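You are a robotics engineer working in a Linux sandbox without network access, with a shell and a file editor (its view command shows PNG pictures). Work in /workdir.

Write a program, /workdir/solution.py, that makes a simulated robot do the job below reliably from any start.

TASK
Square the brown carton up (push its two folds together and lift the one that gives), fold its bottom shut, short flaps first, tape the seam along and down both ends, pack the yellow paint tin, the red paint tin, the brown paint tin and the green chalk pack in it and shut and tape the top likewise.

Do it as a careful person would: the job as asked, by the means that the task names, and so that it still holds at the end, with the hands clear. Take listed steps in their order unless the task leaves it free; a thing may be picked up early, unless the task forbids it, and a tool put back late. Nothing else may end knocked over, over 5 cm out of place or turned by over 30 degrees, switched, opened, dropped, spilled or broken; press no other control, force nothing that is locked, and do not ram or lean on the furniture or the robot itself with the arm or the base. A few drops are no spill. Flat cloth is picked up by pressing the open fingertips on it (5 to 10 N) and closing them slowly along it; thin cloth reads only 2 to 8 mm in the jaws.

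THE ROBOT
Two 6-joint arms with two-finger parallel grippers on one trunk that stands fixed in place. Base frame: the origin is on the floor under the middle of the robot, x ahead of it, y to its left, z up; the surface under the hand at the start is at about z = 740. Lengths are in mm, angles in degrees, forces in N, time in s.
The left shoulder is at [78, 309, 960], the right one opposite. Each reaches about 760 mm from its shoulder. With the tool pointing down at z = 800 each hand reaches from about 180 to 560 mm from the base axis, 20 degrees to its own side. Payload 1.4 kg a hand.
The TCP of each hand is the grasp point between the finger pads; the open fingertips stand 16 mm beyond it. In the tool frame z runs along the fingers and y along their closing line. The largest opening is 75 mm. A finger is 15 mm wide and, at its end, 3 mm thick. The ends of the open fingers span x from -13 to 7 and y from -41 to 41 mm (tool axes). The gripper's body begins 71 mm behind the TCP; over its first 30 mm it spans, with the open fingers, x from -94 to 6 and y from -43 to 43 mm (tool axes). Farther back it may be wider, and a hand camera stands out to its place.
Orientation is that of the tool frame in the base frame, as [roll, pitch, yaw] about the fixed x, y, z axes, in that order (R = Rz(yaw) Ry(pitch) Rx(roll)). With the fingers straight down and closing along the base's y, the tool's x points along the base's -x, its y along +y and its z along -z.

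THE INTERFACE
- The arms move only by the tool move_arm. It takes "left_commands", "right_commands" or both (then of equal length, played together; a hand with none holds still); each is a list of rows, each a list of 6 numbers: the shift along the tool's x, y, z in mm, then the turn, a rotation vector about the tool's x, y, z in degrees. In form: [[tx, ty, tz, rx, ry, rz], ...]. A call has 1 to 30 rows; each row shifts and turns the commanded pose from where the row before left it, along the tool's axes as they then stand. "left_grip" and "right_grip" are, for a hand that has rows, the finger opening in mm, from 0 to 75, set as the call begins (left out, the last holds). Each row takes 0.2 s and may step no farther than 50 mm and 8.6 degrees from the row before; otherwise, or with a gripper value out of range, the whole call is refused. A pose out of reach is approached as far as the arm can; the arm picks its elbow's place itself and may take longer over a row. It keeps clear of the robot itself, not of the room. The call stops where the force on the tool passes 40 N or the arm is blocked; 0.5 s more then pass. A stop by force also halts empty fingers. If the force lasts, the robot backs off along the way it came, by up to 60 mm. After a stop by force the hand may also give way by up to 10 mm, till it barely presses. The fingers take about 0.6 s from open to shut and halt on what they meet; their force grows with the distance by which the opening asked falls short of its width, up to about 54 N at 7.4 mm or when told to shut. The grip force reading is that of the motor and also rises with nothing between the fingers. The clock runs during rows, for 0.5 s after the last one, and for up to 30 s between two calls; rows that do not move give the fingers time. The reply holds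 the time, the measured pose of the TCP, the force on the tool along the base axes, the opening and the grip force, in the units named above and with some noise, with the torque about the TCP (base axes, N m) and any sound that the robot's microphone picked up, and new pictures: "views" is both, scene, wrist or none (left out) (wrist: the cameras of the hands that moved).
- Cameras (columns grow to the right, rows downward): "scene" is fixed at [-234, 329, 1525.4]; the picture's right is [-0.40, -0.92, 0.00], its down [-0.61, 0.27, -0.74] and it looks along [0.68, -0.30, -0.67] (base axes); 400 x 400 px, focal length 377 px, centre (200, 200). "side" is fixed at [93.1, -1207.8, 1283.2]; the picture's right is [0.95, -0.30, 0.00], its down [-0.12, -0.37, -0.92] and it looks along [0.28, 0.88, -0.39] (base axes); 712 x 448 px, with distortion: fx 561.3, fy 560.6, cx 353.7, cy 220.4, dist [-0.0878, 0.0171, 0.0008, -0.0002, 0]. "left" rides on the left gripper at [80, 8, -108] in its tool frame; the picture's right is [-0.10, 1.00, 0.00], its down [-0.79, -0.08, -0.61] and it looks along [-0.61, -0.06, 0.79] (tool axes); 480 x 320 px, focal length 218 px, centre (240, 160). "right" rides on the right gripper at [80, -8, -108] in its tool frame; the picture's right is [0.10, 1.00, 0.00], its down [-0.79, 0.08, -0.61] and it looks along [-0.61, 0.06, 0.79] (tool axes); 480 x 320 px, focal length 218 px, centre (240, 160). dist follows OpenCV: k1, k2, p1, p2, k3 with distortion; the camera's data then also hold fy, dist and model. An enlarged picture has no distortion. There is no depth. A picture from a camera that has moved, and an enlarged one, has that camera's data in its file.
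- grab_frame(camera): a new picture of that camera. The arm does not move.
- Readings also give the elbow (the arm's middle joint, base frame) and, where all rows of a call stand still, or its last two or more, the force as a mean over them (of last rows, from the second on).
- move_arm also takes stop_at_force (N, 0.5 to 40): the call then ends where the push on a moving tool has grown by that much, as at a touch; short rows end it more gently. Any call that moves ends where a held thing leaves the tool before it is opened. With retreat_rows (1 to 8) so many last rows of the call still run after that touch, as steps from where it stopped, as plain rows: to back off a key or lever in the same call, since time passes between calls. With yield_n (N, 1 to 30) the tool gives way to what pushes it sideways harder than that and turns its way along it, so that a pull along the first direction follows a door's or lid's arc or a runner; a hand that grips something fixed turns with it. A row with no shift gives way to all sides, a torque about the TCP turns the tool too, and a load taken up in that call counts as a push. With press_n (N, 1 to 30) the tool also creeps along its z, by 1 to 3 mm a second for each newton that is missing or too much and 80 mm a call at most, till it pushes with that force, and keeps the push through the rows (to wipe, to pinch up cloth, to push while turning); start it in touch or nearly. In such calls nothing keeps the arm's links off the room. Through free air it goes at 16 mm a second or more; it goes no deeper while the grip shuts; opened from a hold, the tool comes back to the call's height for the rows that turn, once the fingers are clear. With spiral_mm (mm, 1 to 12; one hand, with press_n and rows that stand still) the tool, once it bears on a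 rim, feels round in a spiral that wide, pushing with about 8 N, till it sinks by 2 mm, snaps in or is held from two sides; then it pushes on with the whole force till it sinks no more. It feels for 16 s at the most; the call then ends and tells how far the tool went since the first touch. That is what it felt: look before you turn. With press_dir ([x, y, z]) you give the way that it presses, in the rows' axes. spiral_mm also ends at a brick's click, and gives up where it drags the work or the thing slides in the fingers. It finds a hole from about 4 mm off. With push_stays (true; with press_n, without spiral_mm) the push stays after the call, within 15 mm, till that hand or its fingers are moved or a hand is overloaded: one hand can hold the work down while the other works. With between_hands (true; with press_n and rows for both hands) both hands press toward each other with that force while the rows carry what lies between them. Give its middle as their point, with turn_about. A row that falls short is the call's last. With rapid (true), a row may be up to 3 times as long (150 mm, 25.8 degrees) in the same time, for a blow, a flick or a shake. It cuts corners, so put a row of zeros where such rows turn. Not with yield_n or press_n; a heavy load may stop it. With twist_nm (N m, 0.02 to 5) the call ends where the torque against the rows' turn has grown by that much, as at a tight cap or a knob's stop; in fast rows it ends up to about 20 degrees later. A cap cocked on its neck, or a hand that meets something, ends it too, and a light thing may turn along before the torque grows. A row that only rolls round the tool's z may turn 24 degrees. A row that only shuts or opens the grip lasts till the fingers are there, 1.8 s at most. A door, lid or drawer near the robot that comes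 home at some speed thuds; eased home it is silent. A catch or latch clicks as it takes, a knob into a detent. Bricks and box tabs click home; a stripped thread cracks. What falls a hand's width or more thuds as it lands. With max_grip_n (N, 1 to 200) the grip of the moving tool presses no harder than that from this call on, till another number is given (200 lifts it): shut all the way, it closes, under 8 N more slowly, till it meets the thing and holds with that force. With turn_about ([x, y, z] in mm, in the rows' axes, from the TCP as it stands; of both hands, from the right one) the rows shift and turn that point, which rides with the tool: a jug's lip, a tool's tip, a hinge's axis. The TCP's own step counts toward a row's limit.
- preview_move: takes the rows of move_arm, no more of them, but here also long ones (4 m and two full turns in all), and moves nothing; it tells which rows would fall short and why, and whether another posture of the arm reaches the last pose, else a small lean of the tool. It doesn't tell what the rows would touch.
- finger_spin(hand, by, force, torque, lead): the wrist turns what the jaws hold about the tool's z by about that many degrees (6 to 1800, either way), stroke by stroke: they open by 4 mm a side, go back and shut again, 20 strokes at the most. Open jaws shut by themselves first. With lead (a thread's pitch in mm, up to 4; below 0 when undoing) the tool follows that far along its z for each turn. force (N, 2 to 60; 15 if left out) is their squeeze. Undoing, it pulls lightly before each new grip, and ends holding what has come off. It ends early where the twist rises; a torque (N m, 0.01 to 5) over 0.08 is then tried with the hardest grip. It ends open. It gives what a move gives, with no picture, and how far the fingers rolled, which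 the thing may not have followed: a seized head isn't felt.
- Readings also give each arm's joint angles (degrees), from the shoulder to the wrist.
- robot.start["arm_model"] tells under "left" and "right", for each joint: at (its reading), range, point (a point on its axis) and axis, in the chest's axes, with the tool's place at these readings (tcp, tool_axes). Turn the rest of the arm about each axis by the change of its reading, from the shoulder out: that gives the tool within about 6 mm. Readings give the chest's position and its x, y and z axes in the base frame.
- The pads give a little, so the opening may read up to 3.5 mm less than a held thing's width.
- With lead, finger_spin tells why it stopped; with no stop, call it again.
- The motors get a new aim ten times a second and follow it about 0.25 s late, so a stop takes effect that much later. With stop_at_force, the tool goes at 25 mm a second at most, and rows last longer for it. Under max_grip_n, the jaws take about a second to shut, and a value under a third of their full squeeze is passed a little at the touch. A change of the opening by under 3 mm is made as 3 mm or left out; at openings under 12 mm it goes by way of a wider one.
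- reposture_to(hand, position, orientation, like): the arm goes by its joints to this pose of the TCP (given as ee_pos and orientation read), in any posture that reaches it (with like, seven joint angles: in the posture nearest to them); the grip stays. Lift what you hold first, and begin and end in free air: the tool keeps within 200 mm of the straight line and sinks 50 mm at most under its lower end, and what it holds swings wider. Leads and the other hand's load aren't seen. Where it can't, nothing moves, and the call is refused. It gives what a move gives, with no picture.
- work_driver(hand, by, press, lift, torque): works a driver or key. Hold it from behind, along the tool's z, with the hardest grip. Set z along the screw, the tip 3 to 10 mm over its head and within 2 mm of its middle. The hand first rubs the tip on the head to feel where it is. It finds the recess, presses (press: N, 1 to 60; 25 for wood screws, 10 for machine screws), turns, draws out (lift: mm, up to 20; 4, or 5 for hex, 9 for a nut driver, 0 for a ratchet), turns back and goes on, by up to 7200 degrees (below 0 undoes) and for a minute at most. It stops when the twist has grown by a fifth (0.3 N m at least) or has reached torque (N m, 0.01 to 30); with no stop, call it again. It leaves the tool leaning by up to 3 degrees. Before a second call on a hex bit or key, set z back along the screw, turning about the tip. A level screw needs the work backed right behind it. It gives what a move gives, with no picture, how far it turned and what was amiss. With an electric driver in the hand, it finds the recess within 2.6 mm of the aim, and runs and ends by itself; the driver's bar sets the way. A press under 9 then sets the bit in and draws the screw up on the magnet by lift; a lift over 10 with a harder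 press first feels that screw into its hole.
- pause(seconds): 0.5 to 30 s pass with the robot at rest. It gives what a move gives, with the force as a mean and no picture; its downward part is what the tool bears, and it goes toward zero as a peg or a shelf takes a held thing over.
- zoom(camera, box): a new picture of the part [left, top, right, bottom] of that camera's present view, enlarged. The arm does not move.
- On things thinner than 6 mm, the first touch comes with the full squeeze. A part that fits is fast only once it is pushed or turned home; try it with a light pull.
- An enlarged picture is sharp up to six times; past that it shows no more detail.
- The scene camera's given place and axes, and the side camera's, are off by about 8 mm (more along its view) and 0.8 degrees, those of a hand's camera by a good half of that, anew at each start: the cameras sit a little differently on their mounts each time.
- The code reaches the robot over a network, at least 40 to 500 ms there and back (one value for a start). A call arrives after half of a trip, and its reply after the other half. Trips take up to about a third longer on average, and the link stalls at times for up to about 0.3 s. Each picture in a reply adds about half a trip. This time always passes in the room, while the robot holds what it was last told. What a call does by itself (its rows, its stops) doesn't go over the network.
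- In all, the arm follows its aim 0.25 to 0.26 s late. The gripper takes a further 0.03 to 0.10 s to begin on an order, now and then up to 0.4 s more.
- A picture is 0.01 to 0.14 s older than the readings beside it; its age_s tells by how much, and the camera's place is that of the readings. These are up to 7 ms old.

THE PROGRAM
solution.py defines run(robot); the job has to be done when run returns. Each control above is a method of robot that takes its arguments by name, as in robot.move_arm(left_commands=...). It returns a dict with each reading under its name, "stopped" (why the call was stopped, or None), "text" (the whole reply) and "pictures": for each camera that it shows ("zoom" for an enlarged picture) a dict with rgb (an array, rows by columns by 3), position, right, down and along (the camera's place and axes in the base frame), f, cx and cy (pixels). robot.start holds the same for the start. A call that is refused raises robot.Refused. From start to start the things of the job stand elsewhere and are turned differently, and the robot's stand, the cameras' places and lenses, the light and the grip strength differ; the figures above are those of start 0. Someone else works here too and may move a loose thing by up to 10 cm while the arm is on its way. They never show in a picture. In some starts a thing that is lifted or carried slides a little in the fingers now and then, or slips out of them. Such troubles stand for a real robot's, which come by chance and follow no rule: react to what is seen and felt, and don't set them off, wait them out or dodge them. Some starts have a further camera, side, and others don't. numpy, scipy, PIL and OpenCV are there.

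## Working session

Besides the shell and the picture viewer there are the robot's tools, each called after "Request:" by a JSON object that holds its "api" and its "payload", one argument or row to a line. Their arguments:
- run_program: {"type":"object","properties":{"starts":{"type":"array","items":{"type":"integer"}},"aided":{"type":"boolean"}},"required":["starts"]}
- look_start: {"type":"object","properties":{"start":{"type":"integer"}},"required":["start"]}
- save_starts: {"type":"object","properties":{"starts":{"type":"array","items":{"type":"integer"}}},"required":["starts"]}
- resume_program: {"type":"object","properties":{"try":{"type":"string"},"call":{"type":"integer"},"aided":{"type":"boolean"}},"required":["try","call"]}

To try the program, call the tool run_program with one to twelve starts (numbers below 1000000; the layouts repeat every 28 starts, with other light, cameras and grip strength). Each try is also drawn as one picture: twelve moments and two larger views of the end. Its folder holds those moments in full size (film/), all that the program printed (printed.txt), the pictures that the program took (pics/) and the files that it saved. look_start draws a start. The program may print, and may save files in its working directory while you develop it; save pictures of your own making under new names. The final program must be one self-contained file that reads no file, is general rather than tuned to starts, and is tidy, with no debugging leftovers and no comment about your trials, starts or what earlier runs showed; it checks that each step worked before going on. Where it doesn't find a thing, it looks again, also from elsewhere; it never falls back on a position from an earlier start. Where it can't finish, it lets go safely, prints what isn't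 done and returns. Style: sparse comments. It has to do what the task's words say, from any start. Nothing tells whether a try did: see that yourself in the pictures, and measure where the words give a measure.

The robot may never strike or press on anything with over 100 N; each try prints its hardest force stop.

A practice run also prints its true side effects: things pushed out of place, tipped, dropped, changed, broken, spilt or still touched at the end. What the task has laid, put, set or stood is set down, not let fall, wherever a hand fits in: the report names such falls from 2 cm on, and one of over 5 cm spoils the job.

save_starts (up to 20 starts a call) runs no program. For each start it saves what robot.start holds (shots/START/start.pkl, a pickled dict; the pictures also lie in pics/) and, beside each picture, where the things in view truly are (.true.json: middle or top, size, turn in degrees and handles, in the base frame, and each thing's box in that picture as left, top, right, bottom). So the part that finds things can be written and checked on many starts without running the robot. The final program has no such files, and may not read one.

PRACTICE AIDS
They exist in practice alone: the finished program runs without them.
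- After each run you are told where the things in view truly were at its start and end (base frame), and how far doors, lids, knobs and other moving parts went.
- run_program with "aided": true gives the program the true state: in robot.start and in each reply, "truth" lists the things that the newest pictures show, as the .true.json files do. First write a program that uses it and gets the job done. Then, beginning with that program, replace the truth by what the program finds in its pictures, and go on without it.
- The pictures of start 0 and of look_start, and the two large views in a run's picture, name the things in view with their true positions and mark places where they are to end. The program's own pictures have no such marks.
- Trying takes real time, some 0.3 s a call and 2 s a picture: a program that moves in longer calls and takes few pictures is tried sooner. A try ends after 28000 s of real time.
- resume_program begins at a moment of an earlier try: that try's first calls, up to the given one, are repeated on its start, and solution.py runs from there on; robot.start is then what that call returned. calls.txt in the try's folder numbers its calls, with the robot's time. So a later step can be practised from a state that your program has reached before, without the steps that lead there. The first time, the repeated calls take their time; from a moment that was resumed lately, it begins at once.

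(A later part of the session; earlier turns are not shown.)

Request:
{"api": "run_program", "payload": {
  "starts": [0,1,2,4,5,7],
  "aided": true
}}

```text
start 0: the program ran to its end; ended at 277 s after 152 calls; force stops 0; side effects: none; picture: runs/100_start0/film.png
truly, at the start (base frame, mm): yellow paint tin middle [368.0, 18.0, 759.0], turned 62.0 degrees; brown carton inside top [350.0, -192.0, 813.0], turned -110.0 degrees; red paint tin middle [369.0, 192.0, 759.0], turned 145.0 degrees; brown paint tin middle [469.0, 87.0, 759.0], turned 75.0 degrees; green chalk pack middle [279.0, 107.0, 753.0], turned -117.0 degrees; brown carton back wall middle [343.0, -339.0, 751.0], turned to 178.0 degrees (shut 90.0, open 0.0); brown carton back bottom flap middle [262.0, -309.0, 751.0], turned to 0.0 degrees (shut 90.0, open 0.0); brown carton left wall middle [402.0, -180.0, 748.0], turned to 2.0 degrees (shut 90.0, open 0.0); brown carton front bottom flap middle [311.0, -178.0, 742.0], turned to 0.0 degrees (shut 90.0, open 0.0); brown carton left bottom flap middle [325.0, -151.0, 748.0], turned to 0.0 degrees (shut 90.0, open 0.0); brown carton right wall middle [332.0, -367.0, 744.0], turned to 2.0 degrees (shut 90.0, open 0.0); brown carton right bottom flap middle [255.0, -338.0, 744.0], turned to -0.0 degrees (shut 90.0, open 0.0); brown carton back top flap middle [423.0, -369.0, 751.0], turned to 0.0 degrees (shut 90.0, open 0.0); brown carton front top flap middle [472.0, -238.0, 742.0], turned to 0.0 degrees (shut 90.0, open 0.0); brown carton left top flap middle [479.0, -209.0, 748.0], turned to 0.0 degrees (shut 90.0, open 0.0); brown carton right top flap middle [409.0, -396.0, 744.0], turned to -0.0 degrees (shut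 90.0, open 0.0)
truly, at the end (base frame, mm): yellow paint tin middle [368.0, 18.0, 759.0], turned 62.0 degrees; brown carton inside top [350.0, -192.0, 813.0], turned -110.0 degrees; red paint tin middle [369.0, 192.0, 759.0], turned 145.0 degrees; brown paint tin middle [469.0, 87.0, 759.0], turned 75.0 degrees; green chalk pack middle [279.0, 107.0, 753.0], turned -117.0 degrees; brown carton right wall middle [332.0, -367.0, 744.0], turned to 2.0 degrees (shut 90.0, open 0.0); brown carton back wall middle [343.0, -339.0, 751.0], turned to 178.0 degrees (shut 90.0, open 0.0); brown carton right bottom flap middle [255.0, -338.0, 744.0], turned to -0.0 degrees (shut 90.0, open 0.0); brown carton back bottom flap middle [262.0, -309.0, 751.0], turned to 0.0 degrees (shut 90.0, open 0.0); brown carton right top flap middle [409.0, -396.0, 744.0], turned to -0.0 degrees (shut 90.0, open 0.0); brown carton back top flap middle [423.0, -369.0, 751.0], turned to 0.0 degrees (shut 90.0, open 0.0); brown carton front bottom flap middle [311.0, -178.0, 742.0], turned to 0.0 degrees (shut 90.0, open 0.0); red tape gun middle [455.0, -594.0, 769.0], turned -11.0 degrees; brown carton left wall middle [402.0, -180.0, 748.0], turned to 2.0 degrees (shut 90.0, open 0.0); brown carton front top flap middle [472.0, -238.0, 742.0], turned to 0.0 degrees (shut 90.0, open 0.0); brown carton left bottom flap middle [325.0, -151.0, 748.0], turned to 0.0 degrees (shut 90.0, open 0.0)
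truly, parts that move: brown carton back wall turns from 90 (shut) to 0 (open) degrees: 178 at the start, 178 to 178 on the way, 178 at the end; brown carton back bottom flap turns from 90 (shut) to 0 (open) degrees: 0 at the start, 0 to 0 on the way, 0 at the end; brown carton left wall turns from 90 (shut) to 0 (open) degrees: 2 at the start, 2 to 2 on the way, 2 at the end; brown carton front bottom flap turns from 90 (shut) to 0 (open) degrees: 0 at the start, 0 to 0 on the way, 0 at the end; brown carton left bottom flap turns from 90 (shut) to 0 (open) degrees: 0 at the start, 0 to 0 on the way, 0 at the end; brown carton right wall turns from 90 (shut) to 0 (open) degrees: 2 at the start, 2 to 2 on the way, 2 at the end; brown carton right bottom flap turns from 90 (shut) to 0 (open) degrees: -0 at the start, -0 to -0 on the way, -0 at the end; brown carton back top flap turns from 90 (shut) to 0 (open) degrees: 0 at the start, 0 to 0 on the way, 0 at the end
FAILED 0 make room 152 Trouble('the arm does not get where it is sent')

start 1: the program ran to its end; ended at 528 s after 314 calls; force stops 0; side effects: none; picture: runs/100_start1/film.png
truly, at the start (base frame, mm): brown carton middle [385.0, -263.0, 742.0], turned -16.0 degrees; yellow paint tin middle [330.0, 47.0, 759.0], turned -167.0 degrees; brown carton inside top [373.0, -306.0, 813.0], turned -16.0 degrees; red paint tin middle [389.0, -61.0, 759.0], turned 134.0 degrees; brown paint tin middle [468.0, 123.0, 759.0], turned 118.0 degrees; green chalk pack middle [378.0, 167.0, 753.0], turned 123.0 degrees; brown carton left wall middle [356.0, -255.0, 748.0], turned to 2.0 degrees (shut 90.0, open 0.0); brown carton left top flap middle [380.0, -175.0, 748.0], turned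 to 0.0 degrees (shut 90.0, open 0.0); brown carton front top flap middle [410.0, -180.0, 742.0], turned to 0.0 degrees (shut 90.0, open 0.0); brown carton left bottom flap middle [333.0, -334.0, 748.0], turned to 0.0 degrees (shut 90.0, open 0.0); brown carton front bottom flap middle [361.0, -346.0, 742.0], turned to 0.0 degrees (shut 90.0, open 0.0); brown carton back wall middle [519.0, -303.0, 751.0], turned to 178.0 degrees (shut 90.0, open 0.0); brown carton back top flap middle [544.0, -220.0, 751.0], turned to 0.0 degrees (shut 90.0, open 0.0); brown carton back bottom flap middle [495.0, -385.0, 751.0], turned to 0.0 degrees (shut 90.0, open 0.0); brown carton right bottom flap middle [525.0, -390.0, 744.0], turned to -0.0 degrees (shut 90.0, open 0.0); red tape gun middle [479.0, -561.0, 769.0], turned -12.0 degrees
truly, at the end (base frame, mm): brown carton middle [460.0, -29.0, 742.0], turned -65.0 degrees; yellow paint tin middle [499.0, 344.0, 759.0], turned -123.0 degrees; brown carton inside top [419.0, -48.0, 813.0], turned -65.0 degrees; red paint tin middle [328.0, 286.0, 759.0], turned -148.0 degrees; brown paint tin middle [308.0, 361.0, 759.0], turned 112.0 degrees; green chalk pack middle [385.0, 344.0, 753.0], turned -179.0 degrees; red tape gun middle [349.0, -588.0, 769.0], turned 43.0 degrees; brown carton back bottom flap middle [438.0, -185.0, 792.0], turned to 0.0 degrees (shut 90.0, open 0.0); brown carton right bottom flap middle [456.0, -215.0, 765.0], turned to -0.0 degrees (shut 90.0, open 0.0); brown carton back wall middle [516.0, -148.0, 792.0], turned to 160.5 degrees (shut 90.0, open 0.0); brown carton front bottom flap middle [382.0, -66.0, 742.0], turned to 1.1 degrees (shut 90.0, open 0.0)
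truly, parts that move: brown carton left wall turns from 90 (shut) to 0 (open) degrees: 2 at the start, 2 to 22.5 on the way, 19.5 at the end; brown carton left top flap turns from 90 (shut) to 0 (open) degrees: 0 at the start, 0 to 0 on the way, 0 at the end; brown carton front top flap turns from 90 (shut) to 0 (open) degrees: 0 at the start, 0 to 0.1 on the way, 0.1 at the end; brown carton left bottom flap turns from 90 (shut) to 0 (open) degrees: 0 at the start, 0 to 0 on the way, 0 at the end; brown carton front bottom flap turns from 90 (shut) to 0 (open) degrees: 0 at the start, 0 to 1.2 on the way, 1.1 at the end; brown carton back wall turns from 90 (shut) to 0 (open) degrees: 178 at the start, 157.5 to 178 on the way, 160.5 at the end; brown carton back top flap turns from 90 (shut) to 0 (open) degrees: 0 at the start, 0 to 0 on the way, 0 at the end; brown carton back bottom flap turns from 90 (shut) to 0 (open) degrees: 0 at the start, 0 to 0 on the way, 0 at the end
FAILED 1 square the carton up 314 Trouble('the carton is not to be made out')

start 2: the program ran to its end; ended at 1584 s after 853 calls; force stops 1, the hardest at 40 N; side effects: none; picture: runs/100_start2/film.png
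truly, at the start (base frame, mm): brown carton middle [351.0, -74.0, 742.0], turned -88.0 degrees; yellow paint tin middle [592.0, 59.0, 759.0], turned 168.0 degrees; brown carton inside top [307.0, -76.0, 813.0], turned -88.0 degrees; red paint tin middle [454.0, 216.0, 759.0], turned 146.0 degrees; brown paint tin middle [361.0, 132.0, 759.0], turned -132.0 degrees; green chalk pack middle [470.0, 106.0, 753.0], turned -173.0 degrees; brown carton left bottom flap middle [268.0, -47.0, 748.0], turned to 0.0 degrees (shut 90.0, open 0.0); brown carton front bottom flap middle [265.0, -77.0, 742.0], turned to 0.0 degrees (shut 90.0, open 0.0); brown carton left wall middle [350.0, -44.0, 748.0], turned to 2.0 degrees (shut 90.0, open 0.0); brown carton back bottom flap middle [270.0, -217.0, 751.0], turned to 0.0 degrees (shut 90.0, open 0.0); brown carton back wall middle [356.0, -214.0, 751.0], turned to 178.0 degrees (shut 90.0, open 0.0); brown carton left top flap middle [433.0, -41.0, 748.0], turned to 0.0 degrees (shut 90.0, open 0.0); brown carton front top flap middle [437.0, -71.0, 742.0], turned to 0.0 degrees (shut 90.0, open 0.0); brown carton right bottom flap middle [275.0, -247.0, 744.0], turned to -0.0 degrees (shut 90.0, open 0.0); brown carton right wall middle [357.0, -244.0, 744.0], turned to 2.0 degrees (shut 90.0, open 0.0); brown carton back top flap middle [442.0, -211.0, 751.0], turned to 0.0 degrees (shut 90.0, open 0.0)
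truly, at the end (base frame, mm): brown carton middle [370.0, -89.0, 861.0], turned -27.0 degrees; yellow paint tin middle [395.0, 298.0, 759.0], turned -167.0 degrees; brown carton inside top [402.0, -25.0, 906.0], turned -27.0 degrees; red paint tin middle [309.0, 397.0, 759.0], turned 129.0 degrees; brown paint tin middle [412.0, 399.0, 759.0], turned -102.0 degrees; green chalk pack middle [489.0, 336.0, 753.0], turned -151.0 degrees; red tape gun middle [372.0, -591.0, 769.0], turned 50.0 degrees; brown carton front bottom flap middle [383.0, -64.0, 934.0], turned to 52.7 degrees (shut 90.0, open 0.0); brown carton right bottom flap middle [462.0, -55.0, 910.0], turned to 87.1 degrees (shut 90.0, open 0.0); brown carton back bottom flap middle [422.0, 14.0, 934.0], turned to 52.2 degrees (shut 90.0, open 0.0); brown carton left bottom flap middle [343.0, 5.0, 910.0], turned to 87.1 degrees (shut 90.0, open 0.0); brown carton front top flap middle [371.0, -88.0, 775.0], turned to 1.3 degrees (shut 90.0, open 0.0); brown carton left wall middle [311.0, 21.0, 861.0], turned to 89.7 degrees (shut 90.0, open 0.0); brown carton right wall middle [494.0, -70.0, 861.0], turned to 89.7 degrees (shut 90.0, open 0.0); brown carton back wall middle [435.0, 39.0, 861.0], turned to 90.3 degrees (shut 90.0, open 0.0)
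truly, parts that move: brown carton left bottom flap turns from 90 (shut) to 0 (open) degrees: 0 at the start, 0 to 140.7 on the way, 87.1 at the end; brown carton front bottom flap turns from 90 (shut) to 0 (open) degrees: 0 at the start, -1 to 90.3 on the way, 52.7 at the end; brown carton left wall turns from 90 (shut) to 0 (open) degrees: 2 at the start, 2 to 135 on the way, 89.7 at the end; brown carton back bottom flap turns from 90 (shut) to 0 (open) degrees: 0 at the start, -19.2 to 89.5 on the way, 52.2 at the end; brown carton back wall turns from 90 (shut) to 0 (open) degrees: 178 at the start, 45 to 178 on the way, 90.3 at the end; brown carton left top flap turns from 90 (shut) to 0 (open) degrees: 0 at the start, 0 to 0 on the way, 0 at the end; brown carton front top flap turns from 90 (shut) to 0 (open) degrees: 0 at the start, -1 to 3.6 on the way, 1.3 at the end; brown carton right bottom flap turns from 90 (shut) to 0 (open) degrees: -0 at the start, -0 to 134.5 on the way, 87.1 at the end
FAILED 5 tape the bottom 853 Trouble('the roller does not get round the edge')

start 4: the program ran to its end; ended at 1559 s after 904 calls; force stops 0; side effects: none; picture: runs/100_start4/film.png
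truly, at the start (base frame, mm): yellow paint tin middle [412.0, -17.0, 759.0], turned -178.0 degrees; brown carton inside top [325.0, -160.0, 813.0], turned -90.0 degrees; red paint tin middle [554.0, 7.0, 759.0], turned 107.0 degrees; brown paint tin middle [445.0, 180.0, 759.0], turned 11.0 degrees; green chalk pack middle [361.0, 83.0, 753.0], turned -141.0 degrees; brown carton left wall middle [370.0, -130.0, 748.0], turned to 2.0 degrees (shut 90.0, open 0.0); brown carton left bottom flap middle [288.0, -130.0, 748.0], turned to 0.0 degrees (shut 90.0, open 0.0); brown carton front bottom flap middle [284.0, -160.0, 742.0], turned to 0.0 degrees (shut 90.0, open 0.0); brown carton left top flap middle [452.0, -130.0, 748.0], turned to 0.0 degrees (shut 90.0, open 0.0); brown carton front top flap middle [456.0, -160.0, 742.0], turned to 0.0 degrees (shut 90.0, open 0.0); brown carton back wall middle [370.0, -300.0, 751.0], turned to 178.0 degrees (shut 90.0, open 0.0); brown carton back bottom flap middle [284.0, -300.0, 751.0], turned to 0.0 degrees (shut 90.0, open 0.0); brown carton back top flap middle [456.0, -300.0, 751.0], turned to 0.0 degrees (shut 90.0, open 0.0); brown carton right wall middle [370.0, -330.0, 744.0], turned to 2.0 degrees (shut 90.0, open 0.0); brown carton right bottom flap middle [288.0, -330.0, 744.0], turned to -0.0 degrees (shut 90.0, open 0.0); brown carton right top flap middle [452.0, -330.0, 744.0], turned to -0.0 degrees (shut 90.0, open 0.0)
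truly, at the end (base frame, mm): brown carton middle [330.0, -93.0, 861.0], turned -21.0 degrees; yellow paint tin middle [364.0, 336.0, 759.0], turned -136.0 degrees; brown carton inside top [356.0, -26.0, 906.0], turned -21.0 degrees; red paint tin middle [303.0, 358.0, 759.0], turned 108.0 degrees; brown paint tin middle [443.0, 278.0, 759.0], turned 58.0 degrees; green chalk pack middle [478.0, 340.0, 753.0], turned 151.0 degrees; red tape gun middle [356.0, -580.0, 769.0], turned 51.0 degrees; brown carton front bottom flap middle [343.0, -59.0, 912.0], turned to 90.3 degrees (shut 90.0, open 0.0); brown carton right bottom flap middle [417.0, -49.0, 908.0], turned to 90.0 degrees (shut 90.0, open 0.0); brown carton front top flap middle [330.0, -92.0, 775.0], turned to 1.4 degrees (shut 90.0, open 0.0); brown carton back wall middle [381.0, 41.0, 861.0], turned to 90.1 degrees (shut 90.0, open 0.0); brown carton right wall middle [451.0, -62.0, 861.0], turned to 89.9 degrees (shut 90.0, open 0.0); brown carton back bottom flap middle [368.0, 8.0, 912.0], turned to 90.1 degrees (shut 90.0, open 0.0); brown carton left bottom flap middle [294.0, -2.0, 908.0], turned to 90.0 degrees (shut 90.0, open 0.0); brown carton left wall middle [260.0, 11.0, 861.0], turned to 89.9 degrees (shut 90.0, open 0.0)
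truly, parts that move: brown carton left wall turns from 90 (shut) to 0 (open) degrees: 2 at the start, 2 to 135 on the way, 89.9 at the end; brown carton left bottom flap turns from 90 (shut) to 0 (open) degrees: 0 at the start, 0 to 138.1 on the way, 90 at the end; brown carton front bottom flap turns from 90 (shut) to 0 (open) degrees: 0 at the start, -1 to 90.4 on the way, 90.3 at the end; brown carton left top flap turns from 90 (shut) to 0 (open) degrees: 0 at the start, 0 to 0 on the way, 0 at the end; brown carton front top flap turns from 90 (shut) to 0 (open) degrees: 0 at the start, -0.1 to 3.6 on the way, 1.4 at the end; brown carton back wall turns from 90 (shut) to 0 (open) degrees: 178 at the start, 45 to 178 on the way, 90.1 at the end; brown carton back bottom flap turns from 90 (shut) to 0 (open) degrees: 0 at the start, -18.7 to 90.4 on the way, 90.1 at the end; brown carton back top flap turns from 90 (shut) to 0 (open) degrees: 0 at the start, -1.6 to 3.1 on the way, -0.4 at the end
FAILED 5 tape the bottom 904 Trouble('the roller does not get round the edge')

start 5: the program ran to its end; ended at 1238 s after 735 calls; force stops 0; side effects: none; picture: runs/100_start5/film.png
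truly, at the start (base frame, mm): brown carton middle [522.0, 48.0, 742.0], turned -91.0 degrees; yellow paint tin middle [366.0, 205.0, 759.0], turned -86.0 degrees; brown carton inside top [478.0, 49.0, 813.0], turned -91.0 degrees; red paint tin middle [386.0, 310.0, 759.0], turned 104.0 degrees; brown paint tin middle [290.0, 126.0, 759.0], turned -154.0 degrees; green chalk pack middle [600.0, 218.0, 753.0], turned 178.0 degrees; brown carton back bottom flap middle [433.0, -89.0, 751.0], turned to 0.0 degrees (shut 90.0, open 0.0); brown carton front bottom flap middle [436.0, 50.0, 742.0], turned to 0.0 degrees (shut 90.0, open 0.0); brown carton right bottom flap middle [436.0, -120.0, 744.0], turned to -0.0 degrees (shut 90.0, open 0.0); brown carton left bottom flap middle [440.0, 80.0, 748.0], turned to 0.0 degrees (shut 90.0, open 0.0); brown carton back wall middle [519.0, -91.0, 751.0], turned to 178.0 degrees (shut 90.0, open 0.0); brown carton right wall middle [518.0, -122.0, 744.0], turned to 2.0 degrees (shut 90.0, open 0.0); brown carton left wall middle [523.0, 79.0, 748.0], turned to 2.0 degrees (shut 90.0, open 0.0); brown carton back top flap middle [605.0, -93.0, 751.0], turned to 0.0 degrees (shut 90.0, open 0.0); brown carton right top flap middle [601.0, -123.0, 744.0], turned to -0.0 degrees (shut 90.0, open 0.0); brown carton front top flap middle [609.0, 46.0, 742.0], turned to 0.0 degrees (shut 90.0, open 0.0)
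truly, at the end (base frame, mm): brown carton middle [326.0, -76.0, 861.0], turned -23.0 degrees; yellow paint tin middle [356.0, 435.0, 759.0], turned -69.0 degrees; brown carton inside top [355.0, -10.0, 906.0], turned -23.0 degrees; red paint tin middle [386.0, 310.0, 759.0], turned 104.0 degrees; brown paint tin middle [456.0, 435.0, 759.0], turned -102.0 degrees; green chalk pack middle [475.0, 276.0, 753.0], turned -180.0 degrees; red tape gun middle [406.0, -531.0, 769.0], turned 65.0 degrees; brown carton front bottom flap middle [338.0, -50.0, 934.0], turned to 52.5 degrees (shut 90.0, open 0.0); brown carton back bottom flap middle [372.0, 30.0, 934.0], turned to 52.5 degrees (shut 90.0, open 0.0); brown carton back wall middle [384.0, 56.0, 861.0], turned to 90.1 degrees (shut 90.0, open 0.0); brown carton left bottom flap middle [294.0, 16.0, 910.0], turned to 86.9 degrees (shut 90.0, open 0.0); brown carton right bottom flap middle [416.0, -36.0, 910.0], turned to 86.9 degrees (shut 90.0, open 0.0); brown carton left wall middle [262.0, 31.0, 861.0], turned to 89.9 degrees (shut 90.0, open 0.0); brown carton front top flap middle [327.0, -75.0, 775.0], turned to 1.2 degrees (shut 90.0, open 0.0); brown carton right wall middle [449.0, -50.0, 861.0], turned to 89.9 degrees (shut 90.0, open 0.0); brown carton back top flap middle [383.0, 56.0, 775.0], turned to 0.1 degrees (shut 90.0, open 0.0)
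truly, parts that move: brown carton back bottom flap turns from 90 (shut) to 0 (open) degrees: 0 at the start, -20.7 to 90.1 on the way, 52.5 at the end; brown carton front bottom flap turns from 90 (shut) to 0 (open) degrees: 0 at the start, -0.9 to 90.3 on the way, 52.5 at the end; brown carton right bottom flap turns from 90 (shut) to 0 (open) degrees: -0 at the start, -0 to 136.1 on the way, 86.9 at the end; brown carton left bottom flap turns from 90 (shut) to 0 (open) degrees: 0 at the start, 0 to 134.7 on the way, 86.9 at the end; brown carton back wall turns from 90 (shut) to 0 (open) degrees: 178 at the start, 45 to 178 on the way, 90.1 at the end; brown carton right wall turns from 90 (shut) to 0 (open) degrees: 2 at the start, 2 to 135 on the way, 89.9 at the end; brown carton left wall turns from 90 (shut) to 0 (open) degrees: 2 at the start, 2 to 135 on the way, 89.9 at the end; brown carton back top flap turns from 90 (shut) to 0 (open) degrees: 0 at the start, -0.4 to 3 on the way, 0.1 at the end
FAILED 5 tape the bottom 735 Trouble('the roller does not get round the edge')

start 7: the program ran to its end; ended at 270 s after 142 calls; force stops 0; side effects: none; picture: runs/100_start7/film.png
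truly, at the start (base frame, mm): brown carton middle [297.0, -180.0, 742.0], turned -63.0 degrees; yellow paint tin middle [468.0, -109.0, 759.0], turned 124.0 degrees; brown carton inside top [257.0, -200.0, 813.0], turned -63.0 degrees; red paint tin middle [393.0, 74.0, 759.0], turned -12.0 degrees; brown paint tin middle [487.0, -19.0, 759.0], turned 145.0 degrees; green chalk pack middle [314.0, 137.0, 753.0], turned 75.0 degrees; brown carton back wall middle [360.0, -305.0, 751.0], turned to 178.0 degrees (shut 90.0, open 0.0); brown carton left wall middle [284.0, -153.0, 748.0], turned to 2.0 degrees (shut 90.0, open 0.0); brown carton back top flap middle [437.0, -266.0, 751.0], turned to 0.0 degrees (shut 90.0, open 0.0); brown carton front top flap middle [374.0, -141.0, 742.0], turned to 0.0 degrees (shut 90.0, open 0.0); brown carton left top flap middle [357.0, -116.0, 748.0], turned to 0.0 degrees (shut 90.0, open 0.0); brown carton back bottom flap middle [282.0, -343.0, 751.0], turned to 0.0 degrees (shut 90.0, open 0.0); brown carton front bottom flap middle [220.0, -218.0, 742.0], turned to 0.0 degrees (shut 90.0, open 0.0); brown carton left bottom flap middle [210.0, -190.0, 748.0], turned to 0.0 degrees (shut 90.0, open 0.0); brown carton right wall middle [373.0, -332.0, 744.0], turned to 2.0 degrees (shut 90.0, open 0.0); brown carton right top flap middle [447.0, -295.0, 744.0], turned to -0.0 degrees (shut 90.0, open 0.0)
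truly, at the end (base frame, mm): brown carton middle [297.0, -180.0, 742.0], turned -63.0 degrees; yellow paint tin middle [468.0, -109.0, 759.0], turned 124.0 degrees; brown carton inside top [257.0, -200.0, 813.0], turned -63.0 degrees; red paint tin middle [393.0, 74.0, 759.0], turned -12.0 degrees; brown paint tin middle [487.0, -19.0, 759.0], turned 145.0 degrees; green chalk pack middle [314.0, 137.0, 753.0], turned 75.0 degrees; brown carton back bottom flap middle [282.0, -343.0, 751.0], turned to 0.0 degrees (shut 90.0, open 0.0); brown carton right bottom flap middle [299.0, -369.0, 744.0], turned to -0.0 degrees (shut 90.0, open 0.0); brown carton back wall middle [360.0, -305.0, 751.0], turned to 178.0 degrees (shut 90.0, open 0.0); brown carton right wall middle [373.0, -332.0, 744.0], turned to 2.0 degrees (shut 90.0, open 0.0); brown carton right top flap middle [447.0, -295.0, 744.0], turned to -0.0 degrees (shut 90.0, open 0.0); brown carton back top flap middle [437.0, -266.0, 751.0], turned to 0.0 degrees (shut 90.0, open 0.0); red tape gun middle [451.0, -550.0, 769.0], turned 3.0 degrees; brown carton front bottom flap middle [220.0, -218.0, 742.0], turned to 0.0 degrees (shut 90.0, open 0.0); brown carton left bottom flap middle [210.0, -190.0, 748.0], turned to 0.0 degrees (shut 90.0, open 0.0); brown carton left wall middle [284.0, -153.0, 748.0], turned to 2.0 degrees (shut 90.0, open 0.0)
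truly, parts that move: brown carton back wall turns from 90 (shut) to 0 (open) degrees: 178 at the start, 178 to 178 on the way, 178 at the end; brown carton left wall turns from 90 (shut) to 0 (open) degrees: 2 at the start, 2 to 2 on the way, 2 at the end; brown carton back top flap turns from 90 (shut) to 0 (open) degrees: 0 at the start, 0 to 0 on the way, 0 at the end; brown carton front top flap turns from 90 (shut) to 0 (open) degrees: 0 at the start, 0 to 0 on the way, 0 at the end; brown carton left top flap turns from 90 (shut) to 0 (open) degrees: 0 at the start, 0 to 0 on the way, 0 at the end; brown carton back bottom flap turns from 90 (shut) to 0 (open) degrees: 0 at the start, 0 to 0 on the way, 0 at the end; brown carton front bottom flap turns from 90 (shut) to 0 (open) degrees: 0 at the start, 0 to 0 on the way, 0 at the end; brown carton left bottom flap turns from 90 (shut) to 0 (open) degrees: 0 at the start, 0 to 0 on the way, 0 at the end
FAILED 0 make room 142 Trouble('the arm does not get where it is sent')
```

```bash
cd /workdir; ls; ls runs | tail -12; wc -l src/*.py dev/*.py tools/*; for s in 0 7; do echo == $s; tail -30 runs/100_start$s/log.txt; done
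```

```text
__pycache__
dev
pics
runs
scratch
shots
solution.py
src
start0
tools
094_start6
095_start6
096_start6
097_start6
098_start6
099_start6
100_start0
100_start1
100_start2
100_start4
100_start5
100_start7
   438 src/10_base.py
   347 src/20_sight.py
   151 src/30_poses.py
   465 src/40_job.py
   364 src/50_steps.py
    77 dev/dev.py
    16 dev/e1.py
    23 dev/e10.py
    23 dev/e11.py
    21 dev/e12.py
    18 dev/e13.py
    17 dev/e14.py
    17 dev/e15.py
     9 dev/e2.py
    12 dev/e3.py
    24 dev/e4.py
    15 dev/e5.py
    20 dev/e6.py
     7 dev/e7.py
    17 dev/e8.py
    21 dev/e9.py
    25 dev/f1.py
    14 dev/f10.py
    21 dev/f11.py
    30 dev/f2.py
    20 dev/f3.py
    23 dev/f4.py
    31 dev/f5.py
    28 dev/f6.py
    21 dev/f7.py
    23 dev/f8.py
    13 dev/f9.py
    16 dev/g1.py
    15 dev/g2.py
    13 dev/g3.py
     5 dev/g4.py
    14 dev/g5.py
     9 dev/g6.py
    12 dev/h1.py
     8 dev/h2.py
    14 dev/h3.py
    26 dev/h4.py
     8 dev/h5.py
    90 dev/harness.py
     7 dev/i1.py
     4 dev/i2.py
     6 dev/i3.py
     8 dev/i4.py
    34 dev/j1.py
    25 dev/kin.py
    60 dev/lib0.py
    56 dev/lib1.py
   101 dev/lib2.py
    48 dev/lib3.py
   136 dev/lib4.py
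     5 tools/b.sh
    43 tools/calfit.py
    35 tools/calfit2.py
    20 tools/data.py
    23 tools/geo.py
    22 tools/lay.py
    57 tools/mock.py
    16 tools/mont.py
     7 tools/over.py
     6 tools/tops.py
     7 tools/tru.py
    59 tools/ut.py
     4 tools/v.sh
  3370 total
== 0
0 == 0 make room t0 real 0 cpu 1
34 SHORT 34 (row 12 (row 12: the arm would meet the robot's body; short by 4.0 mm and 4.0 degrees))
35 TRAVEL AGAIN right [ 15.3  10.7  -4.2  -1.8   6.1 130. ]
36 SHORT 36 (row 1 (row 1: the arm would meet the robot's body; short by 8.0 mm and 6.0 degrees))
36 TRAVEL AGAIN right [ 15.3  10.7  -4.2  -1.8   6.1 130. ]
36 TROUBLE the arm does not get where it is sent make_room survey study travel
68 SHORT 68 (row 9 (row 9: the arm would meet the robot's body; short by 20.0 mm and 4.0 degrees))
68 TRAVEL AGAIN right [-6.1  6.7 -5.7 -0.2 -3.  -3. ]
69 SHORT 69 (row 1 (row 1: the arm would meet the robot's body; short by 25.0 mm and 3.0 degrees))
69 TRAVEL AGAIN right [-4.9  6.3 -5.2 -0.2 -2.1 -1.8]
69 TROUBLE the arm does not get where it is sent make_room survey study travel
106 SHORT 106 (row 14 (row 14: the arm would meet the robot's body; short by 3.0 mm and 4.0 degrees))
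107 SHORT 107 (row 1 (row 1: the arm would meet the robot's body; short by 8.0 mm and 4.0 degrees))
107 TRAVEL AGAIN right [ 13.    2.8 -11.3   6.6  -5.9 113.2]
108 SHORT 108 (row 1 (row 1: the arm would meet the robot's body; short by 12.0 mm and 6.0 degrees))
108 TRAVEL AGAIN right [ 13.    2.8 -11.3   6.6  -5.9 113.2]
108 TROUBLE the arm does not get where it is sent make_room survey study travel
145 SHORT 145 (row 16 (row 16: the arm would meet the robot's body; short by 7.0 mm and 4.0 degrees))
146 SHORT 146 (row 1 (row 1: the arm would meet the robot's body; short by 5.0 mm and 5.0 degrees))
146 TRAVEL AGAIN right [ 25.1  16.4 -11.3   7.8  11.2 107.5]
147 SHORT 147 (row 1 (row 1: the arm would meet the robot's body; short by 9.0 mm and 5.0 degrees))
147 TRAVEL AGAIN right [ 25.   16.3 -11.3   7.8  11.1 107.4]
147 TROUBLE the arm does not get where it is sent make_room survey study travel
152 FAILED (, line 1751, in do , line 1455, in make_room , line 1039, in survey , line 1017, in study , line 403, in travel) Trouble('the arm does not get where it is sent')
== 7
0 == 0 make room t0 real 0 cpu 0
34 SHORT 34 (row 12 (row 12: the arm would meet the robot's body; short by 5.0 mm and 4.0 degrees))
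34 TRAVEL AGAIN right [-0.5  4.7 -1.6 -2.9 -0.2 17.7]
35 SHORT 35 (row 1 (row 1: the arm would meet the robot's body; short by 10.0 mm and 6.0 degrees))
35 TRAVEL AGAIN right [-0.6  4.5 -1.6 -2.8 -0.2 17.3]
35 TROUBLE the arm does not get where it is sent make_room survey study travel
72 SHORT 72 (row 12 (row 12: the arm would meet the robot's body; short by 8.0 mm and 5.0 degrees))
72 TRAVEL AGAIN right [-0.3  5.1 -1.1 -2.7  0.5 18.2]
73 SHORT 73 (row 1 (row 1: the arm would meet the robot's body; short by 10.0 mm and 7.0 degrees))
73 TRAVEL AGAIN right [-0.3  5.  -1.  -2.7  0.4 18.2]
73 TROUBLE the arm does not get where it is sent make_room survey study travel
104 SHORT 104 (row 9 (row 9: the arm would meet the robot's body; short by 13.0 mm and 3.0 degrees))
104 TRAVEL AGAIN right [-11.8   8.6  -7.8   0.5  -4.3  -6.4]
105 SHORT 105 (row 1 (row 1: the arm would meet the robot's body; short by 15.0 mm and 3.0 degrees))
105 TRAVEL AGAIN right [-11.8   7.9  -7.4   0.5  -4.2  -6.4]
105 TROUBLE the arm does not get where it is sent make_room survey study travel
136 SHORT 136 (row 9 (row 9: the arm would meet the robot's body; short by 11.0 mm and 2.0 degrees))
136 TRAVEL AGAIN right [-10.8   7.9  -7.5   0.2  -3.6  -5.3]
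137 SHORT 137 (row 1 (row 1: the arm would meet the robot's body; short by 16.0 mm and 3.0 degrees))
137 TRAVEL AGAIN right [-10.8   7.9  -7.5   0.1  -3.6  -5.3]
137 TROUBLE the arm does not get where it is sent make_room survey study travel
142 FAILED (, line 1751, in do , line 1455, in make_room , line 1039, in survey , line 1017, in study , line 403, in travel) Trouble('the arm does not get where it is sent')
```

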